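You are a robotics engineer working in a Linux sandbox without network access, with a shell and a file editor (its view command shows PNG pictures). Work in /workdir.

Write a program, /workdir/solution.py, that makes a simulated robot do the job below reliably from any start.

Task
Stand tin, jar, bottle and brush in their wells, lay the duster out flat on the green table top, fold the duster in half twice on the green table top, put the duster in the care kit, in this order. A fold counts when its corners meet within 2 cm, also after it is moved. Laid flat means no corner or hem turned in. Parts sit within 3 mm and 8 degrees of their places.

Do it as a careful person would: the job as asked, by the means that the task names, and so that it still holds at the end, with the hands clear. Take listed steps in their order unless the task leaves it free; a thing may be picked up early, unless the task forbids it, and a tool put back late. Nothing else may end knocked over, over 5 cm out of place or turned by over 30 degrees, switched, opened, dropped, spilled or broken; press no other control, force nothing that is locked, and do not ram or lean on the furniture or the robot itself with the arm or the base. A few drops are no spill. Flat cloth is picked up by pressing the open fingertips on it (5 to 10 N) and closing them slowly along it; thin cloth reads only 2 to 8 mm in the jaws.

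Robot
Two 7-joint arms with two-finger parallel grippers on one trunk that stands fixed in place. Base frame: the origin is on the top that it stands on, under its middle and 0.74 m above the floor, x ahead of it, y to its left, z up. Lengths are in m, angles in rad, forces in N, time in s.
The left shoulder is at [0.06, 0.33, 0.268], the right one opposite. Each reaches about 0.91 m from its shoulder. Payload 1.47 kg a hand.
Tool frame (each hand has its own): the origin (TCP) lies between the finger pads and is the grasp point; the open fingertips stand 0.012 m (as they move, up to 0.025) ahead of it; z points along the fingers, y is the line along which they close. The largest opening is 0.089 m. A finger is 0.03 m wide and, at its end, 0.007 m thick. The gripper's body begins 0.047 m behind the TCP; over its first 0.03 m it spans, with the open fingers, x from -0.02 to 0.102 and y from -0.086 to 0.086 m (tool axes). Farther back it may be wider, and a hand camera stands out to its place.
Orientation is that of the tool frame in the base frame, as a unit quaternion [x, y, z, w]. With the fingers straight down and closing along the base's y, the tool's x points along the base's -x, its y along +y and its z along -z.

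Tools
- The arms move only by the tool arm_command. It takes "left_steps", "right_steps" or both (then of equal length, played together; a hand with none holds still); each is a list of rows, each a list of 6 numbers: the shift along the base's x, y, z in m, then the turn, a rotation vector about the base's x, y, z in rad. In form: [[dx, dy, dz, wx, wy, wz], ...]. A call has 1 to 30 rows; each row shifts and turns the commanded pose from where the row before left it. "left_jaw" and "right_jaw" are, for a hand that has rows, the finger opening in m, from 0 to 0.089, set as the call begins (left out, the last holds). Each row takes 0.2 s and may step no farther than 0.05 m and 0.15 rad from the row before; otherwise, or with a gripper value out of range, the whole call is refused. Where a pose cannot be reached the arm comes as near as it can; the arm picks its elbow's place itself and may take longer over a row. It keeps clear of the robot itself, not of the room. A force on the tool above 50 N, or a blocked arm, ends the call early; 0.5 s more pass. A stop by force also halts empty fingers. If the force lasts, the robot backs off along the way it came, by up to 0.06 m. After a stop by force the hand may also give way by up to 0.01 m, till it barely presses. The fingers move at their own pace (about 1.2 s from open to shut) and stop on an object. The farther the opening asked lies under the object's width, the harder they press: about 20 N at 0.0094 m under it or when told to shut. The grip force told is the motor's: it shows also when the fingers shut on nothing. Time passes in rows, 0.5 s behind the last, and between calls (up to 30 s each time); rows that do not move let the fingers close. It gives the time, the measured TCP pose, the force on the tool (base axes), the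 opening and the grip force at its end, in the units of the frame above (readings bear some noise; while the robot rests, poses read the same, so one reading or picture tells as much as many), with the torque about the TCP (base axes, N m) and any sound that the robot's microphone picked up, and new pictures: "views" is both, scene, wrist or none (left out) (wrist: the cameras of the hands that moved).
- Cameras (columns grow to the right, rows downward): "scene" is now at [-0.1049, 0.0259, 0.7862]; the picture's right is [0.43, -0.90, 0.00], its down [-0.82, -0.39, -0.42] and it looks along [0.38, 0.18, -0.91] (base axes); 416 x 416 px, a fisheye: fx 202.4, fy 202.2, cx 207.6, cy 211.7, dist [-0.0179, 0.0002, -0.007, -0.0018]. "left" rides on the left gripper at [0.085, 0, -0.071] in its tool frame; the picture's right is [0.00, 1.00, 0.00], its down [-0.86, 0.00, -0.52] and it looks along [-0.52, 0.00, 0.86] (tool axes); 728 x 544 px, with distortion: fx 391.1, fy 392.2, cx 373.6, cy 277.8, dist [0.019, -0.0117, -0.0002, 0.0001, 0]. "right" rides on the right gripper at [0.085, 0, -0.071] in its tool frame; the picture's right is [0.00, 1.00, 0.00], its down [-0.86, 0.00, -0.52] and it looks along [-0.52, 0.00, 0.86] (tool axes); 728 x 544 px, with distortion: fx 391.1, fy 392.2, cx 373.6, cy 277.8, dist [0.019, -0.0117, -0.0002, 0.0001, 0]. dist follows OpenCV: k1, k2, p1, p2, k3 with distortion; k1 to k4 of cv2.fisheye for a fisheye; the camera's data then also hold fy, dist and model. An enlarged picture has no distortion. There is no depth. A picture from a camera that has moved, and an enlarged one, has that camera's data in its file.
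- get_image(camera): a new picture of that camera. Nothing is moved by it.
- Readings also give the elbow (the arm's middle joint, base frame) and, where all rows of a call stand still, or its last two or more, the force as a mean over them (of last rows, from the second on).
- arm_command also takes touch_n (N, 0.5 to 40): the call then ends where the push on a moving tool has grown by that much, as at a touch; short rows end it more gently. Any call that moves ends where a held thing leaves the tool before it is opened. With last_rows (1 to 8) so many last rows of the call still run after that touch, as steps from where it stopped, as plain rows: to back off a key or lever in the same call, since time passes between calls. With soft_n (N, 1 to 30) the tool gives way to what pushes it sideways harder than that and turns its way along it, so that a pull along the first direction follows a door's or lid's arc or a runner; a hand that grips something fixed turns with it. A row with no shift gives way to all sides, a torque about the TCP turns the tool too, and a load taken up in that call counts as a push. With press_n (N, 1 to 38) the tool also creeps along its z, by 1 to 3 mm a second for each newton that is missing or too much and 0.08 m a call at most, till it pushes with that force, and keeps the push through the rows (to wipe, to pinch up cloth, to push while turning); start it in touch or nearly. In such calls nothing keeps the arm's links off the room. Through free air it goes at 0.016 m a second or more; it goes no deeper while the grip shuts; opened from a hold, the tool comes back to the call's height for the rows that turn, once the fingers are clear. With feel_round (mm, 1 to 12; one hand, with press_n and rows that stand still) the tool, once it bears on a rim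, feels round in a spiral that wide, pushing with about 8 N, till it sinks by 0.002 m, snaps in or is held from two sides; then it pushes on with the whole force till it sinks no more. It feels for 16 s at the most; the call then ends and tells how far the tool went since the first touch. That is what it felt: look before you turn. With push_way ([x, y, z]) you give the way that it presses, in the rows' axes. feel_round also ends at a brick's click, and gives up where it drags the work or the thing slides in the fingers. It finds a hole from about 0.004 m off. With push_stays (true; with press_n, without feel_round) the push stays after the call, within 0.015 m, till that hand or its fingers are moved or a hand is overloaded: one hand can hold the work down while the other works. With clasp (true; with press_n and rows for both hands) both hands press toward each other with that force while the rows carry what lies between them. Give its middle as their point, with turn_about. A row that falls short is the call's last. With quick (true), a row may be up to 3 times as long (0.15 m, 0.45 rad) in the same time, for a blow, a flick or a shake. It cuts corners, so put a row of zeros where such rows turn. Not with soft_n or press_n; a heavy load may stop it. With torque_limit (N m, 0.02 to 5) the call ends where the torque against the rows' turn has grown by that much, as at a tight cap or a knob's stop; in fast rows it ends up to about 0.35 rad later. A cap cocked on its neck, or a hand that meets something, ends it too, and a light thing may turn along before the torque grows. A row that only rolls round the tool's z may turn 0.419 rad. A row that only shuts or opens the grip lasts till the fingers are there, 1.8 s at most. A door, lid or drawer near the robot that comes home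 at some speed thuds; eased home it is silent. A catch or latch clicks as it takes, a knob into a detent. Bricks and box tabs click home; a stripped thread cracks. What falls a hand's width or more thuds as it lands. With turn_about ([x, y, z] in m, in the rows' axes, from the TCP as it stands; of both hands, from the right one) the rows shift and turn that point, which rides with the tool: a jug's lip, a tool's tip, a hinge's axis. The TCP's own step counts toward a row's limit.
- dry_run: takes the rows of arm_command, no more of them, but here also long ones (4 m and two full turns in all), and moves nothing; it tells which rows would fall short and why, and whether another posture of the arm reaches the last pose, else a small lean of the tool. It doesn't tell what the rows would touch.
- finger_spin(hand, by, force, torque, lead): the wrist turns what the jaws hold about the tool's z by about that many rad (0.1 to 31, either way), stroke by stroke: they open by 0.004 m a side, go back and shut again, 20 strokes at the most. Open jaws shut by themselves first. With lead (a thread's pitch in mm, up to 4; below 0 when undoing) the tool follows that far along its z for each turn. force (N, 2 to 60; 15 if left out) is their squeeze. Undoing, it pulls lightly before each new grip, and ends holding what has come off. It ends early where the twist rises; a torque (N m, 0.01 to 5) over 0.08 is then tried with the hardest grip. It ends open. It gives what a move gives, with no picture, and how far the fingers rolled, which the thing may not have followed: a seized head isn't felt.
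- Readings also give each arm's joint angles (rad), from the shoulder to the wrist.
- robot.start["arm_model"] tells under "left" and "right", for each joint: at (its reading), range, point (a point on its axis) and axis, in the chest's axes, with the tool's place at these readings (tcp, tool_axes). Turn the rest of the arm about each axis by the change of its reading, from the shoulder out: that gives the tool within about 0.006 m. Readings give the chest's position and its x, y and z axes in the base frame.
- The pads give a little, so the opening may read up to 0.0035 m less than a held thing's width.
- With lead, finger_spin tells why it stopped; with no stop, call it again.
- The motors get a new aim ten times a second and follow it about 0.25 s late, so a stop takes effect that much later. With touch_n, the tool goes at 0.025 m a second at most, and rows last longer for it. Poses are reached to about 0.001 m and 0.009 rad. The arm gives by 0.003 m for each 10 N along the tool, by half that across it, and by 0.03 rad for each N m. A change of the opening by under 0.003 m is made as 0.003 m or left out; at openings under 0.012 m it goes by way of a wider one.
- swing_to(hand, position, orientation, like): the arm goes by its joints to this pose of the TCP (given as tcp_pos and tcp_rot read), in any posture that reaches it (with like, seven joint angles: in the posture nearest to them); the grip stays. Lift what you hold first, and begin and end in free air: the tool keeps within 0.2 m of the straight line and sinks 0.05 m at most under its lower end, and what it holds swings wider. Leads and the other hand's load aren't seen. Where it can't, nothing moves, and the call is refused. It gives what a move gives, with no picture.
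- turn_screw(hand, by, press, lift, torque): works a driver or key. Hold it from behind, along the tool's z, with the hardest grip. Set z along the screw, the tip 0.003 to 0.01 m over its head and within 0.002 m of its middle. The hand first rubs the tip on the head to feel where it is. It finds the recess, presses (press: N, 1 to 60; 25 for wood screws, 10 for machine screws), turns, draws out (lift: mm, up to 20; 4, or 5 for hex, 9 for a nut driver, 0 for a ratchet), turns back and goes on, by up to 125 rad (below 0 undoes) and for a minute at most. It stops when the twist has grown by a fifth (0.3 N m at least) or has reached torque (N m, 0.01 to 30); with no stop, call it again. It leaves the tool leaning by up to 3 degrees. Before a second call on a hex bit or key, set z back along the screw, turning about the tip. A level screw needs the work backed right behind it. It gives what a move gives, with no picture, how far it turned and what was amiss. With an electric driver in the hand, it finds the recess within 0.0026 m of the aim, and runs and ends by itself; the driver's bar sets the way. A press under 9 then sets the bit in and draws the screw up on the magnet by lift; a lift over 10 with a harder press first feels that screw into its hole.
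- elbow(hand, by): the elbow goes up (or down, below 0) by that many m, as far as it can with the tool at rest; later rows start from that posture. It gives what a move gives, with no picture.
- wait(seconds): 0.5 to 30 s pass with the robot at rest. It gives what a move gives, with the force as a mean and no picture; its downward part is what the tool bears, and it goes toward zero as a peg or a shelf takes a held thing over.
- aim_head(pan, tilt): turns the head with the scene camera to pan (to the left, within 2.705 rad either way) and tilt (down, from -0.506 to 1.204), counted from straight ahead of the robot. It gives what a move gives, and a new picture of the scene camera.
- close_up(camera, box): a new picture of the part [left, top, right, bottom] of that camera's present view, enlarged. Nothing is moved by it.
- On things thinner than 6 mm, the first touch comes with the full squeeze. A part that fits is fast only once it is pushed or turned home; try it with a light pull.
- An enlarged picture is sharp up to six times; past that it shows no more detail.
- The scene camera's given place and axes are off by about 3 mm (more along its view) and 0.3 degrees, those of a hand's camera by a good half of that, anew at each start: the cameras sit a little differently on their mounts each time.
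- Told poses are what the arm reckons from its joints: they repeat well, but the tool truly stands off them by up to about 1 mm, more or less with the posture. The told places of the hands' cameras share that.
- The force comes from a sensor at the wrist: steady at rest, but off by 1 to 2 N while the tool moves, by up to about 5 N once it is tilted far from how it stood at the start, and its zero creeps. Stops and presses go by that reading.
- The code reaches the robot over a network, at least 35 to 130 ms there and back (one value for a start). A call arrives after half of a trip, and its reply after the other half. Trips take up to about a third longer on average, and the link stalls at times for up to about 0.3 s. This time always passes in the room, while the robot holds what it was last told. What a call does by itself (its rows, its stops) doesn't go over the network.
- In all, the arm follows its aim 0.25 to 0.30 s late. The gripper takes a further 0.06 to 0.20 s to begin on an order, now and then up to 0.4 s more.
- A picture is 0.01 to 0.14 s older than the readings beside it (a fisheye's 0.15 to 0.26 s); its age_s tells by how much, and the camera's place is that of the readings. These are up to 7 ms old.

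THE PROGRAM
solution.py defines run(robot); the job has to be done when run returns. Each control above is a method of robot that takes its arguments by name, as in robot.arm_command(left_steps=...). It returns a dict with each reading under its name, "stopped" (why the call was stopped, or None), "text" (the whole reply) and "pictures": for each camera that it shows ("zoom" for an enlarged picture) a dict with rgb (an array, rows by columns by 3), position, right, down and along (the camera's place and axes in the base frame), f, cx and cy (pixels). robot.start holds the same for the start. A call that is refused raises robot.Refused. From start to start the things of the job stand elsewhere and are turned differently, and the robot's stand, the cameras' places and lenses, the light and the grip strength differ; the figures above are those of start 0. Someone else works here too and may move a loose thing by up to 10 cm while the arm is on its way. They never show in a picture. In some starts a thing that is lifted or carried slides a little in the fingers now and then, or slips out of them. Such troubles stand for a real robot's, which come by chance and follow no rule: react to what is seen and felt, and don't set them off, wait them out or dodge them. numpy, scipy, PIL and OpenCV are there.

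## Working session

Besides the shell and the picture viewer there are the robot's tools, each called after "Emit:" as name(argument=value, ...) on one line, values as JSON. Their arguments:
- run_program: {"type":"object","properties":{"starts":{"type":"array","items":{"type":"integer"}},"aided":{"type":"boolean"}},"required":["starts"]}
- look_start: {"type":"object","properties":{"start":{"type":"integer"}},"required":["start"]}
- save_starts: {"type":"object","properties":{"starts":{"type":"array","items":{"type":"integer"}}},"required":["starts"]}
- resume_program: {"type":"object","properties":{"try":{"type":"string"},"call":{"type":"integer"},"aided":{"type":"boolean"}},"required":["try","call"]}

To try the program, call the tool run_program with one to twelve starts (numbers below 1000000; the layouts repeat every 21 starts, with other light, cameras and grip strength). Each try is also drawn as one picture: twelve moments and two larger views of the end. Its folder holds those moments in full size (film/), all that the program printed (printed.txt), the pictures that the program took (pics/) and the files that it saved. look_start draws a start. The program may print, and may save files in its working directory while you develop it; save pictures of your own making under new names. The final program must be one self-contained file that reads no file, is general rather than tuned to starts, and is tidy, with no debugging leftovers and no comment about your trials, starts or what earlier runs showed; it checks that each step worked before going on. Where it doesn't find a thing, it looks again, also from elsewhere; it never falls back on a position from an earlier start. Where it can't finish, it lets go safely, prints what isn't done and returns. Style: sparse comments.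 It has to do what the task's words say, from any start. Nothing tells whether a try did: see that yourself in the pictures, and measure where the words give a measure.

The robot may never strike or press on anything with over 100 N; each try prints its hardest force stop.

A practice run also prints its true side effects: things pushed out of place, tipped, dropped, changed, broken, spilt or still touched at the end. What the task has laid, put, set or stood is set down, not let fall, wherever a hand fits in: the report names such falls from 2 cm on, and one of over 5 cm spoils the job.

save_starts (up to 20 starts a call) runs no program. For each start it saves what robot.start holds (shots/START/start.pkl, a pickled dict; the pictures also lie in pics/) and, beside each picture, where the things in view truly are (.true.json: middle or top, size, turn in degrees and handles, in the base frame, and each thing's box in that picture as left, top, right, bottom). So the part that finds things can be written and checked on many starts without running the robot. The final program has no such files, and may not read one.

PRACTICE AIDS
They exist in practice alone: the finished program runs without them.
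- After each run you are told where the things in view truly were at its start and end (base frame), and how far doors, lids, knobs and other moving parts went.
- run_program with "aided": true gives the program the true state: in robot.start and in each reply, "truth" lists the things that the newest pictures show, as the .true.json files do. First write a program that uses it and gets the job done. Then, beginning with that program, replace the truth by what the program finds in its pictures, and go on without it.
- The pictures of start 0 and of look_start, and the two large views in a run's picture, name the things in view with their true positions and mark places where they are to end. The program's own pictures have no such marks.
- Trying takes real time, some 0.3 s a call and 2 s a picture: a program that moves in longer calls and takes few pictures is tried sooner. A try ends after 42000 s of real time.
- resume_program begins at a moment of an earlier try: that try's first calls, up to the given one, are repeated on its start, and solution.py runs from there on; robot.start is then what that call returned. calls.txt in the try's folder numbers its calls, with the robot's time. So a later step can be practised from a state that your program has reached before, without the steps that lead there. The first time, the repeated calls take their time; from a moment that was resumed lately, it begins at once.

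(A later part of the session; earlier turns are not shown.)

View /workdir/viz/m.png

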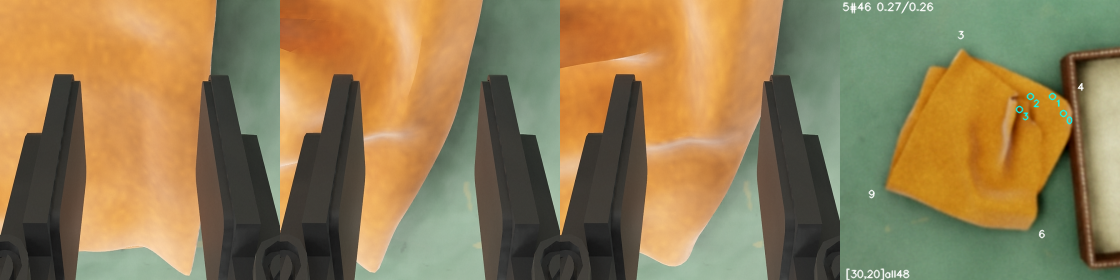

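```bash
cd /workdir; ls; wc -l src/*.py dev/*.py; cat src/10_head.py src/20_arm.py src/30_rig.py
```

```text
dev
pics
runs
shots
solution.py
src
start0
viz
   108 src/10_head.py
   139 src/20_arm.py
   267 src/30_rig.py
   173 src/40_view.py
   135 src/45_models.py
   146 src/50_lookout.py
   278 src/60_items.py
   155 src/65_outline.py
   189 src/70_hands.py
   183 src/80_flatten.py
   120 src/85_fold.py
    29 dev/body.py
    80 dev/bundle.py
    26 dev/colours.py
    20 dev/cshow.py
    25 dev/edgecol.py
    57 dev/exp.py
    37 dev/fake.py
    38 dev/feas.py
    18 dev/find1.py
    33 dev/fit1.py
    10 dev/fold.py
    10 dev/full.py
    30 dev/geo.py
    47 dev/harness.py
    24 dev/kin.py
    19 dev/kitmeas.py
    76 dev/lay.py
   103 dev/lib.py
    28 dev/lshow.py
    15 dev/mirror.py
     9 dev/mont.py
    25 dev/oshow.py
    13 dev/pin.py
    23 dev/seat1.py
    46 dev/smoke.py
     5 dev/sub.py
   103 dev/watch.py
    22 dev/x1.py
    11 dev/x2.py
    18 dev/x3.py
    10 dev/zs.py
  2903 total
"""Pack a leather care kit: four things into their wells, then the duster laid flat, folded twice and put in."""
import copy
import functools
import itertools

import cv2
import numpy as np
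from scipy import ndimage
from scipy.optimize import least_squares
from scipy.spatial.distance import cdist
from scipy.spatial.transform import Rotation

HANDS = ("left", "right")
UP = np.array([0.0, 0.0, 1.0])
STILL = [0.0] * 6


class Retry(Exception):
    """A step went wrong in a way that a new look may mend."""


class GiveUp(Exception):
    """The job cannot be finished."""


def other(hand):
    return "right" if hand == "left" else "left"


def wrap(angle):
    return (angle + np.pi) % (2 * np.pi) - np.pi


def norm(v):
    return float(np.linalg.norm(v))


def unit(v):
    return np.asarray(v, float) / (np.linalg.norm(v, axis=-1, keepdims=True) + 1e-12)


def heading(angle):
    return np.array([np.cos(angle), np.sin(angle)])


def angle_of(v):
    return float(np.arctan2(v[1], v[0]))


def perp(v):
    v = np.asarray(v)
    return np.stack([-v[..., 1], v[..., 0]], -1)


def cross2(a, b):
    return a[..., 0] * b[..., 1] - a[..., 1] * b[..., 0]


def at(xy, z):
    xy = np.asarray(xy, float)[..., :2]
    return np.concatenate([xy, np.broadcast_to(z, xy.shape[:-1])[..., None]], -1)


def turned(rotvec):
    return cv2.Rodrigues(np.asarray(rotvec, float))[0]


def rotvec_of(R):
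    return Rotation.from_matrix(R).as_rotvec()


def placed(points, pose):
    """Points of a thing's own frame, for the thing at pose (x, y, yaw)."""
    points = np.array(points, float)
    points[..., :2] = points[..., :1] * heading(pose[2]) + points[..., 1:2] * perp(heading(pose[2])) + pose[:2]
    return points


def local(points, pose):
    d = np.asarray(points, float)[..., :2] - pose[:2]
    return np.stack([d @ heading(pose[2]), d @ perp(heading(pose[2]))], -1)


def down(yaw, pitch=0.0):
    """Fingers down, the camera's side toward yaw; pitch tips the fingers toward that side."""
    return turned(yaw * UP) @ turned([0, -pitch, 0]) @ np.diag([1.0, -1.0, -1.0])


def upright(xy, yaw=0.0, z=0.0):
    return at(xy, z), turned(yaw * UP)


def lean(R):
    return float(np.arccos(np.clip(abs(R[2, 2]), 0, 1)))


def compose(a, b):
    return a[0] + a[1] @ b[0], a[1] @ b[1]


def inverse(a):
    return -a[1].T @ a[0], a[1].T


def tip_length(opening):
    return np.sqrt(0.055 ** 2 - (opening / 2 - 0.009) ** 2) - 0.03


# ---------------------------------------------------------------- arms and clearance

def beads(*bars):
    """Spheres (x, y, z, radius) along bars given as (start, end, radius, count)."""
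    return np.vstack([np.c_[np.linspace(a, b, n), np.full(n, r)] for a, b, r, n in bars])


def hand_spheres(p, R, opening):
    w, tip = opening / 2, tip_length(opening)
    bars = [((0.045, 0, -0.095), (0.075, 0, -0.078), 0.01, 3), ((0.086, 0, -0.066), (0.086, 0, -0.066), 0.021, 1),
            ((0, -0.02, -0.105), (0, 0.02, -0.105), 0.04, 2)]
    for s in (-1, 1):
        bars += [((-0.011, s * (w + 0.003), tip - 0.004), (0.011, s * (w + 0.003), tip - 0.004), 0.004, 4),
                 ((-0.008, s * (w + 0.006), tip - 0.02), (0.008, s * (w + 0.006), tip - 0.02), 0.008, 2),
                 ((0, s * (w + 0.012), tip - 0.04), (0, s * (w + 0.024), tip - 0.064), 0.015, 3),
                 ((0, s * (w / 2 + 0.044), -0.068), (0, s * 0.045, -0.09), 0.018, 2)]
    s = beads(*bars)
    s[:, :3] = s[:, :3] @ R.T + p
    return s


TRUNK = beads(((0, 0, 0.03), (0, 0, 0.09), 0.05, 3), ((0.04, 0, 0.12), (0.04, 0, 0.12), 0.035, 1),
              ((-0.005, 0, 0.13), (-0.11, 0, 0.76), 0.028, 18))
ARM_BEADS = 27
LENS = np.array([0.085, 0.0, -0.071])


def gap(a, b):
    return float((cdist(a[:, :3], b[:, :3]) - a[:, 3:] - b[:, 3]).min()) if len(a) and len(b) else 1.0


class Arm:
    def __init__(self, model, chest):
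        self.q0, self.limits = np.array(model["at"]), np.array(model["range"])
        self.points, self.axes = np.array(model["point"]) + chest, unit(model["axis"])
        self.tcp = np.array(model["tcp"]) + chest
        self.tool = Rotation.from_matrix(np.array(model["tool_axes"]).T).as_matrix()
        self.shoulder = self.points[1]
        self.side = np.sign(self.shoulder[1])

    def fk(self, q):
        R, t, P, A = np.eye(3), np.zeros(3), np.empty((7, 3)), np.empty((7, 3))
        for i in range(7):
            P[i], A[i] = R @ self.points[i] + t, R @ self.axes[i]
            R = R @ turned(self.axes[i] * (q[i] - self.q0[i]))
            t = P[i] - R @ self.points[i]
        return R @ self.tcp + t, R @ self.tool, P, A

    def bearing(self, p):
        return angle_of(np.asarray(p)[:2] - self.shoulder[:2])

    def reach(self, p):
        return norm(np.asarray(p)[:2] - self.shoulder[:2])

    def converge(self, q, p, R, swivel=None, rounds=6):
        """Least joint motion from q to the pose; with swivel, the elbow leans that far toward the trunk."""
        for _ in range(rounds):
            p0, R0, P, A = self.fk(q)
            J = np.vstack([np.cross(A, p0 - P).T, 0.3 * A.T])
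            e = np.r_[p - p0, 0.3 * cv2.Rodrigues(R @ R0.T)[0].ravel()]
            if swivel is not None:
                ahead = unit(P[5] - P[1])
                normal = turned(self.side * swivel * ahead) @ unit(np.cross(UP, ahead))
                J = np.vstack([J, 0.3 * (np.cross(A, P[3] - P) @ normal) * (np.arange(7) < 3)])
                e = np.r_[e, -0.2 * normal @ (P[3] - P[1])]
            if norm(e) < 3e-4:
                return q
            dq = J.T @ np.linalg.solve(J @ J.T + 1e-5 * np.eye(len(e)), e)
            q = q + dq * min(1.0, 0.4 / np.abs(dq).max())
        return None

    def posture(self, p, R, swivel):
        """Elbow-up joint angles for a pose, or None."""
        wrist = p - 0.247 * R[:, 2]
        far = np.clip(self.reach(wrist) / 0.65, 0, 1)
        q = np.array([-self.side * self.bearing(wrist), 1.6 * far ** 2 - 0.7, 0.0, 2.9 - 1.7 * far, 0.0, 1.0, 0.0])
        q[6] = rotvec_of(self.fk(q)[1].T @ R)[2] * np.sign(self.axes[6] @ self.tool[:, 2])
        q = self.converge(q, p, R, swivel, 30)
        if q is None:
            return None
        q = np.r_[wrap(q[:3]), q[3], wrap(q[4]), q[5], wrap(q[6])]
        flipped = np.r_[wrap(q[0] + np.pi), -q[1], wrap(q[2] + np.pi), q[3:]]
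        return min((q, flipped), key=lambda v: abs(v[0]) + abs(v[2]))

    def swivel(self, q):
        P = self.fk(q)[2]
        ahead = unit(P[5] - P[1])
        aside = unit(np.cross(UP, ahead))
        return self.side * np.arctan2((P[1] - P[3]) @ aside, (P[3] - P[1]) @ np.cross(ahead, aside))

    def tucked(self, q):
        """With the upper arm near upright, the left elbow could swing out to the wall: a posture farther in, or None."""
        if self.side > 0 and abs(q[1]) < 0.4 and self.swivel(q) > 0.15:
            return self.converge(q, *self.fk(q)[:2], self.swivel(q) + 0.2 + 0.7 * (0.4 - abs(q[1])), 20)

    def advance(self, q, p, R):
        tucked = self.tucked(q)
        return self.converge(q if tucked is None else tucked, p, R)

    def slack(self, q):
        return float(min((q - self.limits[:, 0]).min(), (self.limits[:, 1] - q).min(), q[3] - 0.5, 3.13 - q[3]))

    def spheres(self, q, opening):
        """Spheres of the upper arm, of the forearm and of the hand."""
        p, R, P, A = self.fk(q)
        S, E, W = P[1], P[3], P[5]
        up, fore = unit(P[2] - S), A[4] * np.sign(A[4] @ (W - E))
        s, e, bend = -0.095 * self.side * A[1], 0.095 * self.side * A[3], W - 0.26 * fore
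        upper = beads((at(S, 0.04), S, 0.048, 6), (S + s, S + s + 0.11 * up, 0.046, 3),
                      (S + 0.13 * up, E, 0.048, 4), (E + e / 2, E + e, 0.046, 2))
        lower = beads((bend + e, bend, 0.045, 3), (W - 0.2 * fore, W, 0.044, 5),
                      (P[6] - 0.09 * R[:, 2], P[6] + 0.02 * R[:, 2], 0.041, 4))
        return upper, lower, hand_spheres(p, R, opening)


def line(start, *stops, step=0.04, turn=0.13, long_way=False, least=1):
    """Poses along straight legs, without the start; long_way turns the other way about the vertical."""
    poses, (p0, R0) = [], start
    for p, R in stops:
        yaw = wrap(angle_of(R[:, 1]) - angle_of(R0[:, 1]))
        if long_way and abs(yaw) > 0.5:
            yaw -= 2 * np.pi * np.sign(yaw)
        rest = rotvec_of(turned(-yaw * UP) @ R @ R0.T)
        n = int(max(least, np.ceil(norm(p - p0) / step), np.ceil((np.hypot(yaw, norm(rest)) + abs(rest[2])) / turn)))
        poses += [(p0 + (p - p0) * t, turned(yaw * t * UP) @ turned(rest * t) @ R0) for t in np.arange(1, n + 1) / n]
        p0, R0 = p, R
    return poses


def together(start, *stops, **pace):
    """Paths of equal length for the hands of these {hand: pose} stops."""
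    paths = {hand: [] for hand in start}
    for a, b in zip((start,) + stops, stops):
        count = max(len(line(a[hand], b[hand], **pace)) for hand in start)
        for hand in start:
            paths[hand] += line(a[hand], b[hand], least=count, **pace)
    return paths


KIT_HALF, KIT_TOP = np.array([0.1525, 0.102]), 0.03
TRAY, TRAY_HALF, TRAY_FLOOR = np.array([0.0505, 0.0]), np.array([0.095, 0.095]), 0.005
INSERT, INSERT_HALF, INSERT_TOP = np.array([-0.0985, 0.0]), np.array([0.047, 0.095]), 0.024
WELL_FLOOR, WELL_PLAY = 0.012, 0.00075


class Rig:
    """The robot, with what is known of the room and moves that keep clear of it."""

    def __init__(self, robot):
        self.robot, self.state = robot, dict(robot.start)
        chest = np.array(self.state["chest position"])
        self.arms = {h: Arm(self.state["arm_model"][h], chest) for h in HANDS}
        self.aims = {hand: self.pose(hand) for hand in HANDS}
        self.table = None
        self.kit, self.berth, self.leeway = None, 0.0, 0.0
        self.things = {}

    def call(self, name, **arguments):
        reply = getattr(self.robot, name)(**arguments)
        self.state.update(reply)
        if "clock" in reply:
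            for hand in HANDS:
                self.follow(hand, reply.get("stopped") or "press_n" in arguments)
        if "passed its limit" in reply["text"]:
            hand = "left" if "(left hand)" in reply["text"] else "right"
            self.things[f"bump {len(self.things)}"] = hand_spheres(*self.pose(hand), self.opening(hand))
            raise Retry(f"the {hand} hand met something")
        if "was blocked" in reply["text"]:
            raise Retry("an arm was blocked")
        return reply

    def follow(self, hand, lost):
        """Rows add to the commanded pose, and the readings scatter round it: keep a mean."""
        (p, R), (now, S) = self.aims[hand], self.pose(hand)
        turn = rotvec_of(S @ R.T)
        share = 1.0 if lost or norm(now - p) > 0.0025 or norm(turn) > 0.02 else 0.25
        self.aims[hand] = p + share * (now - p), turned(share * turn) @ R

    def pose(self, hand):
        return np.array(self.state[hand + "_tcp_pos"]), Rotation.from_quat(self.state[hand + "_tcp_rot"]).as_matrix()

    def joints(self, hand):
        return np.array(self.state[hand + "_joint angles"])

    def opening(self, hand):
        return self.state[hand + "_opening"]

    def force(self, hand):
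        return np.array(self.state[hand + "_contact_force"])

    def ground(self, s):
        """Height of what lies under each sphere."""
        if self.kit is None:
            return np.zeros(len(s))
        where, r = local(s, self.kit), s[:, 3:]
        height = np.where((np.abs(where) < KIT_HALF + r + self.berth).all(1), KIT_TOP, 0.0)
        height[(np.abs(where - TRAY) < TRAY_HALF - r).all(1)] = TRAY_FLOOR
        height[(np.abs(where - INSERT) < INSERT_HALF - r).all(1)] = INSERT_TOP
        return height

    def room(self, hand, q, opening, partner=None, ignore=None):
        """Spare clearance of a posture, below zero where it is too near to anything."""
        arm = self.arms[hand]
        upper, lower, tool = arm.spheres(q, opening)
        if partner is None:
            partner = self.body(other(hand))
        moving = np.vstack([upper[5:], lower, tool])
        things = [s for name, s in self.things.items() if name != ignore]
        wide = min(self.table[3] - 0.005 - (moving[:, 1] + moving[:, 3]).max(),
                   gap(moving, TRUNK) - 0.015, gap(upper[5:], TRUNK) - 0.032, gap(moving, partner) - 0.01,
                   gap(tool, partner[:ARM_BEADS]) - 0.035, gap(moving[:-len(tool)], partner[ARM_BEADS:]) - 0.035,
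                   gap(np.vstack([lower[3:], tool]), upper[:9]) - 0.01)
        return min(wide + self.leeway, (arm.slack(q) - 0.04) / 10,
                   (tool[:, :2] - tool[:, 3:] - [-0.06, min(self.table[2], -0.4) - 0.11]).min(),
                   self.table[1] + 0.12 - (tool[:, 0] + tool[:, 3]).max(),
                   gap(tool, np.vstack(things)) - 0.004 if things else 1.0,
                   (tool[:, 2] - tool[:, 3] * 0.9 - self.ground(tool)).min() + 0.002,
                   (lower[:, 2] - lower[:, 3]).min() - 0.05)

    def body(self, hand, q=None, opening=None):
        return np.vstack(self.arms[hand].spheres(self.joints(hand) if q is None else q,
                                                 self.opening(hand) if opening is None else opening))

    def trace(self, hand, q, poses, opening, partner=None, ignore=None):
        """The postures along a path, or None if one is out of reach or too near to something."""
        partner = self.body(other(hand)) if partner is None else partner
        floor, postures = min(0.0, self.room(hand, q, opening, partner, ignore) - 0.001), []
        for p, R in poses:
            q = self.arms[hand].advance(q, p, R)
            if q is None or self.room(hand, q, opening, partner, ignore) < floor:
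                return None
            postures.append(q)
        return postures

    def trace_both(self, paths, start=None, opening=0.01, strict=False, give=0.0):
        """The postures at the end of paths played together, or None."""
        def room():
            return min(self.room(hand, q[hand], opening, self.body(other(hand), q[other(hand)], opening)) for hand in paths)

        q = {hand: self.joints(hand) for hand in HANDS} | (start or {})
        floor = 0.0 if strict else min(-give, room() - 0.001)
        for poses in zip(*paths.values()):
            for hand, pose in zip(paths, poses):
                q[hand] = self.arms[hand].advance(q[hand], *pose)
                if q[hand] is None:
                    return None
            if room() < floor:
                return None
        return q

    def postures(self, hand, p, R, opening, partner=None, ignore=None):
        for swivel in (0.8, 1.0, 0.55, 0.3, 0.0, -0.3) if hand == "left" else (0.0, -0.35, 0.35, -0.7, 0.7):
            q = self.arms[hand].posture(p, R, swivel)
            if q is None:
                return
            if self.room(hand, q, opening, partner, ignore) >= 0:
                yield q

    def set_elbow(self, hand, q):
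        now, wanted = (self.arms[hand].fk(v)[2][3, 2] for v in (self.joints(hand), q))
        self.call("elbow", hand=hand, by=float(wanted - now))

    def rows_ahead(self, path):
        """Tuck the left elbow in if need be; gives how many poses of its path it can follow before it needs that again."""
        arm, q = self.arms["left"], self.joints("left")
        tucked = arm.tucked(q)
        if tucked is not None and self.room("left", tucked, self.opening("left")) > -0.01:
            self.set_elbow("left", tucked)
            q = self.joints("left")
        limit, slack = max(self.table[3], self.leftmost(q) + 0.002), min(-0.01, arm.slack(q) - 0.02)
        for count, pose in enumerate(path, 1):
            q = arm.converge(q, *pose)
            if q is None or self.leftmost(q) > limit or arm.slack(q) < slack:
                if count == 1:
                    raise Retry("the left arm could meet the wall")
                return count - 1
            if arm.tucked(q) is not None:
                return count
        return len(path)

    def leftmost(self, q):
        spheres = self.body("left", q)[5:ARM_BEADS]
        return (spheres[:, 1] + spheres[:, 3]).max()

    def glide(self, paths, jaws=None, **options):
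        """Follow poses with one hand or both; the paths are of equal length."""
        while True:
            count = self.rows_ahead(paths["left"][:30]) if "left" in paths else 30
            arguments = {hand + "_jaw": float(w) for hand, w in (jaws or {}).items()}
            for hand, path in paths.items():
                chain = [self.aims[hand]] + path[:count]
                rows = np.array([np.r_[b[0] - a[0], rotvec_of(b[1] @ a[1].T)] for a, b in zip(chain, chain[1:])])
                rows[0] /= max(1.0, norm(rows[0, :3]) / 0.0495, norm(rows[0, 3:]) / 0.149)
                arguments[hand + "_steps"], self.aims[hand] = rows.tolist(), chain[-1]
            reply = self.call("arm_command", **arguments, **options)
            paths, jaws = {hand: path[count:] for hand, path in paths.items()}, None
            if reply["stopped"] or not all(paths.values()):
                return reply

    def move(self, hand, p, R=None, step=0.04, jaw=None, **options):
        start = self.aims[hand]
        path = line(start, (np.asarray(p, float), start[1] if R is None else R), step=step)
        return self.glide({hand: path}, None if jaw is None else {hand: jaw}, **options)

    def shift(self, hand, by, **options):
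        return self.move(hand, self.aims[hand][0] + by, **options)

    def set_jaws(self, jaws, rows=1, **options):
        arguments = {hand + "_steps": [STILL] * rows for hand in jaws}
        return self.call("arm_command", **arguments, **{hand + "_jaw": float(w) for hand, w in jaws.items()}, **options)

    def arrived(self, hand, p, R, within=0.006):
        now = self.pose(hand)
        return norm(now[0] - p) < within and norm(rotvec_of(now[1] @ R.T)) < 0.06

    def travel(self, hand, p, R, jaw=None, suits=lambda q: True):
        """Take an empty hand to a pose, in a posture that suits what is to follow. False if there is no way."""
        def go(*goal):
            return self.go_straight(hand, *goal) or self.go_by_joints(hand, *goal)

        def squeeze(*goal):
            self.leeway = 0.01
            try:
                return go(*goal)
            finally:
                self.leeway = 0.0

        arm, goal = self.arms[hand], (np.asarray(p, float), R, jaw, suits)
        if go(*goal):
            return True
        if not any(suits(q) for q in self.postures(hand, *goal[:2], jaw or self.opening(hand))):
            return False
        hubs = [(at(arm.shoulder[:2] + 0.36 * heading(way), 0.25), down(way)) for way in (arm.bearing(p), -0.2 * arm.side)]
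        return (self.get_clear(hand) and go(*goal) or any(go(*hub) and go(*goal) for hub in hubs)
                or squeeze(*goal) or any(squeeze(*hub) and squeeze(*goal) for hub in hubs))

    def get_clear(self, hand):
        """Ease a cramped arm away from what it is near, by small moves. False if none was needed or found."""
        def room(q):
            return -1.0 if q is None else self.room(hand, q, self.opening(hand))

        arm, moved = self.arms[hand], False
        for _ in range(6):
            (p, R), q = self.aims[hand], self.joints(hand)
            steps = [0.02 * unit(np.array(way)) for way in itertools.product((-1, 0, 1), (-1, 0, 1), (0, 1)) if any(way)]
            step = max(steps, key=lambda s: room(arm.converge(q, p + s, R)) + 0.05 * s[2])
            raised = arm.converge(q, p, R, arm.swivel(q) - np.clip(arm.swivel(q), -0.2, 0.2), 20)
            gains = [room(v) - room(q) for v in (arm.converge(q, p + step, R), raised)]
            if room(q) > 0.02 or max(gains) < 0.001:
                break
            moved = True
            if gains[0] > gains[1]:
                self.shift(hand, step)
            else:
                self.set_elbow(hand, raised)
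        return moved

    def go_straight(self, hand, p, R, jaw=None, suits=lambda q: True):
        start, opening = self.pose(hand), max(self.opening(hand), jaw or 0.0)
        near = norm(start[0][:2] - p[:2]) < 0.03 and norm(rotvec_of(R @ start[1].T)) < 0.4
        for level, long_way in itertools.product((0.0,) * near + (0.14, 0.22), (False, True)):
            top = max(level, min(start[0][2], p[2]))
            stops = [(at(start[0], top), start[1])] * bool(start[0][2] < top - 0.005)
            stops += [(at(p, top), R)] * bool(p[2] < top - 0.005)
            path = line(start, *stops, (p, R), long_way=long_way)
            postures = self.trace(hand, self.joints(hand), path, opening)
            if postures and self.room(hand, postures[-1], jaw or opening) >= 0 and suits(postures[-1]):
                self.glide({hand: path}, None if jaw is None else {hand: jaw})
                return self.arrived(hand, p, R) and suits(self.joints(hand))
        return False

    def go_by_joints(self, hand, p, R, jaw=None, suits=lambda q: True):
        opening = jaw or self.opening(hand)
        for level in (0.17, 0.24, 0.32):
            top = (at(p, max(p[2], level)), R)
            descent = line(top, (p, R))
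            for q in self.postures(hand, *top, opening):
                postures = self.trace(hand, q, descent, opening)
                if postures and suits(postures[-1]) and self.swing(hand, q, *top, level):
                    if self.trace(hand, self.joints(hand), descent, opening):
                        self.move(hand, p, R, jaw=jaw)
                        return self.arrived(hand, p, R) and suits(self.joints(hand))
        return False

    def swing(self, hand, goal, p, R, level):
        start, opening, partner = self.pose(hand), self.opening(hand), self.body(other(hand))
        rise = line(start, (at(start[0], max(start[0][2], level)), start[1]))
        postures = self.trace(hand, self.joints(hand), rise, opening)
        if not postures:
            return False
        q, arm = postures[-1], self.arms[hand]
        floor = min(0.0, self.room(hand, q, opening) - 0.002)
        for t in np.linspace(0, 1, 14):
            between = q + t * (goal - q)
            if self.room(hand, between, opening, partner) < floor or arm.fk(between)[0][2] < 0.13:
                return False
        if start[0][2] < level - 0.005:
            self.glide({hand: rise})
        try:
            self.call("swing_to", hand=hand, position=p.tolist(), like=goal.tolist(),
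                      orientation=Rotation.from_matrix(R).as_quat().tolist())
        except self.robot.Refused:
            return False
        return self.arrived(hand, p, R)
```

```bash
cd /workdir; cat src/40_view.py src/45_models.py src/50_lookout.py
```

```text
# ---------------------------------------------------------------- pictures

TABLE_GREEN = np.float32([112, 140, 117])
# Bands of log(red / green), log(blue / green) and brightness, once the table has been given its true colour.
COLOURS = {
    "table": ((-0.40, -0.11), (-0.36, -0.03), (45, 230)),
    "cream": ((0.00, 0.18), (-0.42, -0.11), (50, 330)),
    "well": ((0.00, 0.40), (-0.70, -0.10), (15, 200)),
    "leather": ((0.18, 1.00), (-0.50, 0.00), (10, 150)),
    "label": ((-0.07, 0.09), (-0.17, 0.02), (150, 330)),
    "white": ((-0.11, 0.09), (-0.20, 0.08), (90, 330)),
    "black": ((-0.15, 0.15), (-0.20, 0.20), (-20, 145)),
    "yellow": ((-0.04, 0.24), (-1.60, -0.36), (105, 330)),
    "amber": ((0.35, 1.50), (-2.00, -0.40), (15, 125)),
    "band": ((-1.60, -0.30), (-0.70, -0.10), (15, 150)),
    "wood": ((0.095, 0.30), (-0.50, -0.18), (100, 330)),
    "tan": ((-0.04, 0.30), (-0.50, -0.07), (70, 330)),
    "orange": ((0.24, 1.20), (-2.50, -0.52), (30, 330)),
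    "warm": ((0.08, 1.20), (-2.50, 0.00), (30, 330)),
}


def within(value, band, soft):
    return np.clip(np.minimum(value - band[0], band[1] - value) / soft + 0.5, 0, 1)


class View:
    def __init__(self, picture, mount=np.zeros(6)):
        axes = Rotation.from_matrix(np.array([picture[k] for k in ("right", "down", "along")]).T).as_matrix()
        self.eye, self.axes = picture["position"] + axes @ mount[:3], axes @ turned(mount[3:])
        self.focal = np.array([picture["f"], picture.get("fy", picture["f"])])
        self.centre = np.array([picture["cx"], picture["cy"]])
        self.dist, self.fisheye = picture.get("dist", np.zeros(5)), picture.get("model") == "fisheye"
        rgb = picture["rgb"].astype(np.float32) + 1
        green = (rgb[..., 1] > 1.1 * rgb[..., 0]) & (rgb[..., 1] > 1.04 * rgb[..., 2]) & (rgb[..., 1] > 70) \
            & (rgb[..., 1] < 1.5 * rgb[..., 0])
        self.gain = TABLE_GREEN / np.median(rgb[green], 0) if green.mean() > 0.01 else np.ones(3, np.float32)
        self.rgb = rgb * self.gain
        self.grey, self.red = self.rgb.mean(2), 3 * (self.rgb[..., 0] - self.rgb[..., 1])
        r, g, b = cv2.split(cv2.GaussianBlur(self.rgb, (0, 0), 0.7))
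        self.tones = np.log(r / g), np.log(b / g), (r + g + b) / 3
        self.maps, self.clear = {"any": np.ones_like(self.grey)}, np.ones_like(self.grey)

    def behind(self, spheres):
        """The same view, with what these spheres hide left out."""
        view, turns = copy.copy(self), np.linspace(0, 2 * np.pi, 12, endpoint=False)[:, None]
        view.clear = self.clear.copy()
        for sphere in spheres:
            way = sphere[:3] - self.eye
            if norm(way) > 1.2 * sphere[3] and way @ self.axes[:, 2] > 0.3 * norm(way):
                a = unit(np.cross(way, self.axes[:, 0] + 0.01))
                rim = sphere[:3] + 1.1 * sphere[3] * (np.cos(turns) * a + np.sin(turns) * np.cross(unit(way), a))
                cv2.fillConvexPoly(view.clear, self.project(rim).clip(-3000, 3000).round().astype(np.int32), 0.0)
        return view

    def colour(self, name):
        if name not in self.maps:
            if name.startswith("not "):
                self.maps[name] = 1 - self.colour(name[4:])
            else:
                bands = zip(self.tones, COLOURS[name], (0.05, 0.07, 30))
                self.maps[name] = np.prod([within(*band) for band in bands], 0)
        return self.maps[name]

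    def project(self, points):
        c, k = (np.asarray(points, float) - self.eye) @ self.axes, self.dist
        if self.fisheye:
            r = np.hypot(c[..., :1], c[..., 1:2]) + 1e-12
            t = np.minimum(np.arctan2(r, c[..., 2:]), 1.6)
            n = c[..., :2] / r * t * np.polyval([k[3], k[2], k[1], k[0], 1], t * t)
        else:
            n = c[..., :2] / np.maximum(c[..., 2:], 1e-4)
            r2 = np.minimum((n * n).sum(-1, keepdims=True), 2.5)
            tangential = np.array([k[3], k[2]])
            n = n * (np.polyval([k[4], k[1], k[0], 1], r2) + 2 * (n @ tangential)[..., None]) + r2 * tangential
        return n * self.focal + self.centre

    def pixels(self, image, uv, outside=0.0):
        shape = uv.shape[:-1]
        flat = np.clip(uv.reshape(-1, 2), -9, 9999).astype(np.float32)
        padded = np.resize(flat, (len(flat) // 512 + 1, 512, 2))
        values = cv2.remap(image, padded, None, cv2.INTER_LINEAR, borderValue=outside)
        return values.reshape((-1,) + image.shape[2:])[:len(flat)].reshape(shape + image.shape[2:])

    def sample(self, name, points):
        """How far the points have this colour, and how far they are in sight."""
        uv = self.project(points)
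        seen = self.pixels(self.clear, uv)
        return self.pixels(self.colour(name), uv) * seen, seen


class Edge:
    """A line on a thing, with the way to its brighter (or redder) side and the colours on either side."""

    def __init__(self, points, toward, bright, dark, shown=True, red=False):
        keep = np.broadcast_to(shown, len(points))
        self.points, self.along = points[keep], unit(np.gradient(points, axis=0))[keep]
        self.toward = np.broadcast_to(toward, points.shape)[keep]
        self.bright, self.dark, self.red = bright, dark, red

    def seek(self, view, p, R, reach):
        """Model points in sight, their normals in the picture, where the edge lies and whether it was found."""
        world = self.points @ R.T + p
        uv = view.project(world)
        along = unit(view.project(world + 1e-4 * self.along @ R.T) - uv)
        normal = perp(along)
        normal *= np.sign(((view.project(world + 1e-4 * self.toward @ R.T) - uv) * normal).sum(1))[:, None]
        offsets = np.arange(-reach - 4, reach + 4.1, 0.5)
        across = uv[:, None] + offsets[:, None] * normal[:, None]
        clear = view.pixels(view.clear, across)[:, np.abs(offsets) <= 4].min(1) > 0.99
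        profile = sum(view.pixels(view.red if self.red else view.grey, across + k * along[:, None]) for k in (-1.5, 0, 1.5)) / 3
        stroke = self.dark == "stroke"
        slope = ndimage.gaussian_filter1d(profile, 2.0, axis=1, order=1 + stroke, mode="nearest") * (1 + 3 * stroke)
        probe = int(np.clip(0.004 * view.focal[0] / norm(world[0] - view.eye), 4, 6))
        score = np.sqrt(np.maximum(slope, 0)) * np.roll(view.pixels(view.colour(self.bright), across), -probe, 1)
        score *= np.roll(view.pixels(view.colour(self.bright if stroke else self.dark), across), probe, 1)
        score *= (slope >= np.roll(slope, 1, 1)) & (slope >= np.roll(slope, -1, 1)) & (np.abs(offsets) <= reach)
        best = (score * (1 - 0.4 * np.abs(offsets) / reach)).argmax(1).clip(1, len(offsets) - 2)
        rows = np.arange(len(uv))
        a, b, c = (slope[rows, best + k] for k in (-1, 0, 1))
        offset = offsets[best] + 0.25 * np.clip((a - c) / (a - 2 * b + c - 1e-9), -1, 1)
        found = (score[rows, best] > 0.6) & (b > 0.8)
        return [v[clear] for v in (self.points, normal, uv + offset[:, None] * normal, found)]


def fit_edges(view, model, p, R, spread, reaches=(14, 6, 3), axes=np.eye(3)):
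    """Refine a pose by a model's edges. Gives the pose, the share of edge points in sight that agree, their count."""
    def pose(x):
        return p + axes @ x[:3], turned(axes @ x[3:]) @ R

    def misses(x):
        q, S = pose(x)
        return ((view.project(points[found] @ S.T + q) - targets[found]) * normals[found]).sum(1)

    x, spread = np.zeros(6), np.asarray(spread, float)
    for reach in reaches:
        q, S = pose(x)
        parts = [edge.seek(view, q, S, reach) for edge in model((view.eye - q) @ S) if len(edge.points)]
        points, normals, targets, found = (np.concatenate(part) for part in zip(*parts))
        if found.sum() < 8:
            return p, R, 0.0, 0
        for _ in range(6):
            miss = misses(x)
            J = np.array([(misses(x + 1e-6 * e) - miss) / 1e-6 for e in np.eye(6)]).T
            weight = 1 / (miss ** 2 + (reach / 5) ** 2)
            x = x - np.linalg.solve(J.T * weight @ J + np.diag(spread ** -2), J.T * weight @ miss + x / spread ** 2)
    agree = int((np.abs(misses(x)) < 1.5).sum())
    return *pose(x), agree / len(found), agree


def plan_grid(centre, half, cell):
    steps = [np.arange(-round(h / cell), round(h / cell) + 1) * cell for h in np.broadcast_to(half, 2)]
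    return np.stack(np.meshgrid(*steps, indexing="ij"), -1) + centre


def match(view, patches, size, yaws, grid, base=0.0, count=3):
    """The best places (score, x, y, yaw) for a pattern of patches, each given as (height, colour, outline test)."""
    cell = grid[1, 0, 0] - grid[0, 0, 0]
    offsets, score = plan_grid(0.0, size, cell), np.ones((len(yaws),) + grid.shape[:2], np.float32)
    for z, colour, covers in patches:
        hits, seen = view.sample(colour, at(grid, base + z))
        for k, yaw in enumerate(yaws):
            kernel = covers(local(offsets, np.array([0, 0, yaw]))).astype(np.float32)
            hit, shown = (cv2.filter2D(m, -1, kernel / kernel.sum(), borderType=cv2.BORDER_CONSTANT) for m in (hits, seen))
            score[k] *= np.maximum(hit, 0) / np.maximum(shown, 0.6)
    best, places = score.max(0), []
    for _ in range(count):
        i = np.unravel_index(best.argmax(), best.shape)
        places.append((float(best[i]), np.r_[grid[i], yaws[score[:, i[0], i[1]].argmax()]]))
        best[np.linalg.norm(grid - grid[i], axis=-1) < 0.025] = 0
    return places


# ---------------------------------------------------------------- the things, each in its own frame

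def ring(radius, z, count=60):
    out = at(heading(np.linspace(0, 2 * np.pi, count, endpoint=False)).T, 0.0)
    return radius * out + z * UP, out


def rounded_box(half, corner, z, spacing=0.002):
    centres = (np.array(half) - corner) * np.array([[1, 1], [-1, 1], [-1, -1], [1, -1]])
    points, normals = [], []
    for k, (centre, following) in enumerate(zip(centres, np.roll(centres, -1, 0))):
        out = heading((k + np.linspace(0, 1, 7)) * np.pi / 2).T
        run = np.linspace(centre, following, int(norm(centre - following) / spacing) + 2)[1:-1]
        points += [centre + corner * out, run + corner * out[-1]]
        normals += [out, np.tile(out[-1], (len(run), 1))]
    return at(np.vstack(points), z), at(np.vstack(normals), 0.0)


def facing(points, normals, eye, least=0.2):
    return (unit(at(eye - points, 0.0)) * normals).sum(1) > least


def annulus(inner, outer):
    return lambda p: np.abs(np.linalg.norm(p, axis=-1) - (inner + outer) / 2) <= (outer - inner) / 2


def box(half, centre=0.0):
    return lambda p: (np.abs(p - centre) <= half).all(-1)


def frame(half, width):
    return lambda p: box(np.add(half, width))(p) & ~box(half)(p)


def tin_edges(eye):
    return [Edge(*ring(0.0205, 0.02835), "label", "stroke")]


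def jar_edges(eye):
    disc, out = ring(0.01715, 0.0423)
    edges = [Edge(disc, -out, "yellow", "not yellow")]
    if norm(eye[:2]) > 0.35 * eye[2]:
        for radius, z, way in ((0.02035, 0.0299, -UP), (0.0205, 0.0018, UP)):
            points = ring(radius, z)[0]
            edges.append(Edge(points, way, "amber", "not amber", facing(points, out, eye, 0.5), red=True))
    return edges


def bottle_edges(eye):
    neck, out = ring(0.00937, 0.0679, 40)
    edges = [Edge(neck, -UP, "white", "black", facing(neck, out, eye))]
    if norm(eye[:2]) < 0.25 * eye[2]:
        shoulder, out = ring(0.017, 0.057)
        return edges + [Edge(shoulder, -out, "white", "not white")]
    for z, way in ((0.016, -UP), (0.0498, UP)):
        points, out = ring(0.01724, z)
        edges.append(Edge(points, way, "white", "band", facing(points, out, eye, 0.4)))
    for side in (-1, 1):
        out = at(heading(angle_of(eye) + side * np.arccos(0.00937 / max(norm(eye[:2]), 0.01))), 0.0)
        edges.append(Edge(0.00937 * out + np.linspace(0.07, 0.08, 6)[:, None] * UP, out, "not black", "black"))
    return edges


def brush_edges(eye):
    top, out = rounded_box((0.03755, 0.017), 0.0084, 0.0358)
    low = at(top, 0.0182)
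    return [Edge(top, -out, "tan", "any", ~facing(top, out, eye, -0.05), red=True),
            Edge(low, UP - out, "tan", "not wood", facing(low, out, eye, 0.05))]


class Item:
    def __init__(self, name, width, length, height, well, tip, edges, patches, bars):
        self.name, self.width, self.length, self.height = name, width, length, height
        self.well, self.tip, self.edges, self.patches = np.array(well), tip, edges, patches
        self.round, self.beads = width == length, beads(*bars)
        self.yaws = np.zeros(1) if self.round else np.arange(0, np.pi, np.pi / 18)

    def spheres(self, p, R):
        return np.c_[self.beads[:, :3] @ R.T + p, self.beads[:, 3]]


def hoop(radius, z, bead):
    return [(p, p, bead, 1) for p in ring(radius - bead, z, 10)[0]]


ITEMS = [
    Item("tin", 0.052, 0.052, 0.028, (-0.0865, -0.062), 0.017, tin_edges,
         [(0.028, "label", annulus(0, 0.022)), (0.028, "not label", annulus(0.029, 0.035))],
         hoop(0.026, 0.009, 0.009) + hoop(0.026, 0.02, 0.009) + [((0, 0, 0.014), (0, 0, 0.014), 0.014, 1)]),
    Item("jar", 0.041, 0.041, 0.042, (-0.0765, 0.064), 0.023, jar_edges,
         [(0.042, "yellow", annulus(0, 0.016)), (0.042, "not yellow", annulus(0.02, 0.026))],
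         hoop(0.0205, 0.009, 0.009) + hoop(0.0205, 0.034, 0.009) + [((0, 0, 0.021), (0, 0, 0.021), 0.0205, 1)]),
    Item("bottle", 0.034, 0.034, 0.084, (-0.1225, 0.066), 0.033, bottle_edges,
         [(0.083, "black", annulus(0, 0.007)), (0.061, "white", annulus(0.011, 0.0155)),
          (0.058, "not white", annulus(0.021, 0.027))],
         [((0, 0, 0.015), (0, 0, 0.051), 0.0175, 4), ((0, 0, 0.068), (0, 0, 0.076), 0.0105, 2)]),
    Item("brush", 0.034, 0.075, 0.036, (-0.0985, 0.001), 0.021, brush_edges,
         [(0.036, "wood", box((0.034, 0.014))), (0.03, "not wood", frame((0.042, 0.022), 0.008))],
         [((-0.029, y, z), (0.029, y, z), 0.0095, 6) for y in (-0.008, 0.008) for z in (0.009, 0.027)]),
]


def in_well(p, spare=0.0):
    return np.any([annulus(0, item.width / 2 + spare)(p - item.well) if item.round else
                   box((item.length / 2 + spare, item.width / 2 + spare), item.well)(p) for item in ITEMS], 0)


KIT_PATCHES = [(TRAY_FLOOR, "cream", box(TRAY_HALF - 0.012, TRAY)),
               (0.028, "leather", frame(KIT_HALF - 0.008, 0.009)),
               (0.028, "leather", box((0.004, 0.09), (-0.048, 0))),
               (INSERT_TOP, "cream", lambda p: box(INSERT_HALF - 0.004, INSERT)(p) & ~in_well(p, 0.002))]


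def kit_edges(eye, filled=()):
    rim, out = rounded_box(KIT_HALF, 0.015, KIT_TOP - 0.0001, 0.004)
    foot, straight = at(rim - 0.0005 * out, 0.0), np.abs(out).max(1) > 0.999
    edges = [Edge(rim, -out, "leather", "table", straight & ~facing(rim, out, eye, -0.03), red=True),
             Edge(foot, UP, "leather", "table", straight & facing(foot, out, eye, 0.03), red=True)]
    for item in (item for item in ITEMS if item.name not in filled):
        if item.round:
            (points, out), shown = ring(item.width / 2 + WELL_PLAY, INSERT_TOP, 48), True
        else:
            points, out = rounded_box(np.array([item.length, item.width]) / 2 + WELL_PLAY, 1e-4, INSERT_TOP, 0.003)
            shown = np.abs(out).max(1) > 0.999
        edges.append(Edge(points + at(item.well, 0.0), out, "cream", "well", shown))
    for centre, half, floor in ((INSERT, INSERT_HALF, INSERT_TOP), (TRAY, TRAY_HALF, TRAY_FLOOR)):
        corners = centre + half * np.array([[-1, -1], [1, -1], [1, 1], [-1, 1]])
        for start, end in zip(corners, np.roll(corners, -1, 0)):
            inward = perp(unit(end - start))
            points = np.linspace(start, end, int(norm(end - start) / 0.004))[2:-2]
            edges.append(Edge(at(points, floor if (eye[:2] - start) @ inward > 0 else KIT_TOP), at(inward, 0.0),
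                              "cream", "leather"))
    return edges


# ---------------------------------------------------------------- finding things

PARKED = {"left": ([0.36, 0.24, 0.33], down(0.0, 0.35)), "right": ([0.33, -0.385, 0.33], down(0.0, 0.35))}
OUTLOOKS = [("right", [0.33, -0.2, 0.42], down(0.0, 0.05)), ("right", [0.33, -0.2, 0.36], down(0.0, 0.6)),
            ("right", [0.27, -0.06, 0.33], down(0.6, 0.1)), ("right", [0.3, -0.36, 0.3], down(-0.2, -0.1)),
            ("left", [0.36, 0.2, 0.38], down(0.0, 0.1)), ("right", [0.45, -0.2, 0.3], down(1.2, 0.3)),
            ("right", [0.4, -0.25, 0.3], down(-1.2, 0.3))]


class Lookout(Rig):
    def __init__(self, robot):
        super().__init__(robot)
        self.poses, self.filled, self.mounts = {}, set(), {}
        self.cloth, self.green = np.zeros((0, 2)), False
        self.chance = np.random.default_rng(0)

    def view(self, reply, camera):
        view = View(reply["pictures"][camera], self.mounts.get(camera, np.zeros(6)))
        return view.behind(np.vstack([self.body(hand) for hand in HANDS] + [TRUNK]))

    def look(self, camera):
        return self.view(self.call("get_image", camera=camera), camera)

    def extend_table(self, view):
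        grid = plan_grid([0.3, 0.0], 0.8, 0.005)
        self.green = self.green | ndimage.binary_opening(view.sample("table", at(grid, 0.0))[0] > 0.7, iterations=3)
        labels = ndimage.label(ndimage.binary_dilation(self.green, iterations=10))[0] * self.green
        points = grid[self.green & (labels == np.bincount(labels[self.green], minlength=1).argmax())]
        if len(points) > 4000:
            self.table = np.percentile(points, [0.3, 99.7], axis=0).T.ravel()

    def find_table(self):
        self.extend_table(self.view(self.state, "scene"))
        for pan in (0.0, 0.7, -0.7):
            if self.table is None:
                self.extend_table(self.view(self.call("aim_head", pan=pan, tilt=1.15), "scene"))
        if self.table is None:
            raise GiveUp("the green table top is not in sight")

    def table_grid(self, cell):
        x0, x1, y0, y1 = self.table
        return plan_grid([(x0 + x1) / 2, (y0 + y1) / 2], [(x1 - x0) / 2 + 0.02, (y1 - y0) / 2 + 0.02], cell)

    def park(self, hand):
        return self.arrived(hand, *PARKED[hand], 0.02) or self.travel(hand, *PARKED[hand])

    def outlook(self, hand, p, R):
        parked = self.park(other(hand))
        if not self.travel(hand, p, R) or not parked:
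            self.park(other(hand))
            self.travel(hand, p, R)
        return self.look(hand)

    def fit_kit(self, view):
        """The kit's pose as this view has it, or None; the known pose follows."""
        view = view.behind([s for spheres in self.things.values() for s in spheres])

        def guesses():
            if self.kit is not None:
                yield self.kit
            for _, place in match(view, KIT_PATCHES, 0.19, np.arange(90) * np.pi / 45, self.table_grid(0.004)):
                yield place

        best = None, None, 0.0, 0
        for guess in guesses():
            fit = fit_edges(view, lambda eye: kit_edges(eye, self.filled), *upright(guess, guess[2]),
                            [0.01, 0.01, 0.005, 0.005, 0.005, 0.1], (16, 16, 8, 4, 3))
            if fit[2] > best[2] and (fit[2] > 0.6 and fit[3] > 45 or fit[2] > 0.5 and fit[3] > 120):
                best = fit
            if best[2] > 0.8:
                break
        p, R = best[:2]
        if p is None:
            return None
        self.kit = np.r_[p[:2], angle_of(R[:, 0])]
        for item in (item for item in ITEMS if item.name in self.filled):
            self.note(item, upright(placed(item.well, self.kit), self.kit[2], WELL_FLOOR))
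        return p, R

    def calibrate(self, hand, spot):
        """Find how the hand's camera sits on its mount, from views of the kit with the wrist turned."""
        corners, sightings = at(INSERT / 2 + 0.1 * heading(np.arange(4) * np.pi / 2).T, INSERT_TOP), []
        for turn in (0.0, 1.4, -1.4):
            if self.travel(hand, at(spot, 0.19), down(self.arms[hand].bearing(spot) + turn)):
                view = self.look(hand)
                kit = self.fit_kit(view)
                if kit:
                    sightings.append((view, (corners @ kit[1].T + kit[0] - view.eye) @ view.axes))

        def misses(x):
            seen = [view.eye + (x[:3] + c @ turned(x[3:6]).T) @ view.axes.T for view, c in sightings]
            return np.r_[(np.array(seen) - placed(corners, x[6:])).ravel() / 0.0004, x[:6] / 0.003]

        if sightings:
            fit = least_squares(misses, np.r_[np.zeros(6), self.kit])
            print('mount', (fit.x[:6] * 1000).round(1), len(sightings), np.abs(fit.fun[:-6]).max())
            if np.abs(fit.fun[:-6]).max() < 4:
                self.mounts[hand], self.kit = fit.x[:6], fit.x[6:]

    def note(self, item, pose):
        self.poses[item.name], self.things[item.name] = pose, item.spheres(*pose)

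    def forget(self, item):
        self.poses.pop(item.name, None)
        self.things.pop(item.name, None)

    def find(self, view, item, grid):
        """Where the item stands upright in this view, on the table or in the kit; None if it is not seen."""
        best, pose = 0.0, None
        known = self.poses.get(item.name)
        places = match(view, item.patches, 0.06, item.yaws, grid, count=4)
        for score, place in places + ([(0.5, np.r_[known[0][:2], angle_of(known[1][:, 0])])] if known else []):
            if score < 0.2 or place[0] < 0.0:
                continue
            base = 0.0
            if self.kit is not None and box(KIT_HALF)(local(place[:2], self.kit)):
                base = WELL_FLOOR if box(INSERT_HALF, INSERT)(local(place[:2], self.kit)) else TRAY_FLOOR
            ray = at(place, item.height) - view.eye
            guess = upright(place[:2] + ray[:2] * base / ray[2], place[2], base)
            p, R, share, count = fit_edges(view, item.edges, *guess, [0.005, 0.005, 0.003, 0.005, 0.005, 0.1], (10, 5, 3))
            if share > 0.6 and count >= 24 and share + 0.3 * score > best:
                best, pose = share + 0.3 * score, upright(p, angle_of(R[:, 0]), base)
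        return pose

    def survey(self, wanted):
        """Look over the table till the kit and the wanted items are found."""
        missing = {item.name for item in wanted} | {"kit"}
        for number, outlook in enumerate(OUTLOOKS):
            view = self.outlook(*outlook)
            self.extend_table(view)
            if "kit" in missing and self.fit_kit(view):
                missing.remove("kit")
            for item in ITEMS:
                if item.name not in self.filled and (number == 0 or item.name in missing):
                    pose = self.find(view, item, self.table_grid(0.002))
                    if pose:
                        self.note(item, pose)
                        missing.discard(item.name)
            if number == 0:
                grid = self.table_grid(0.01)
                self.cloth = grid[ndimage.binary_opening(view.sample("orange", at(grid, 0.015))[0] > 0.5, iterations=2)]
            if not missing:
                break
        return missing
```

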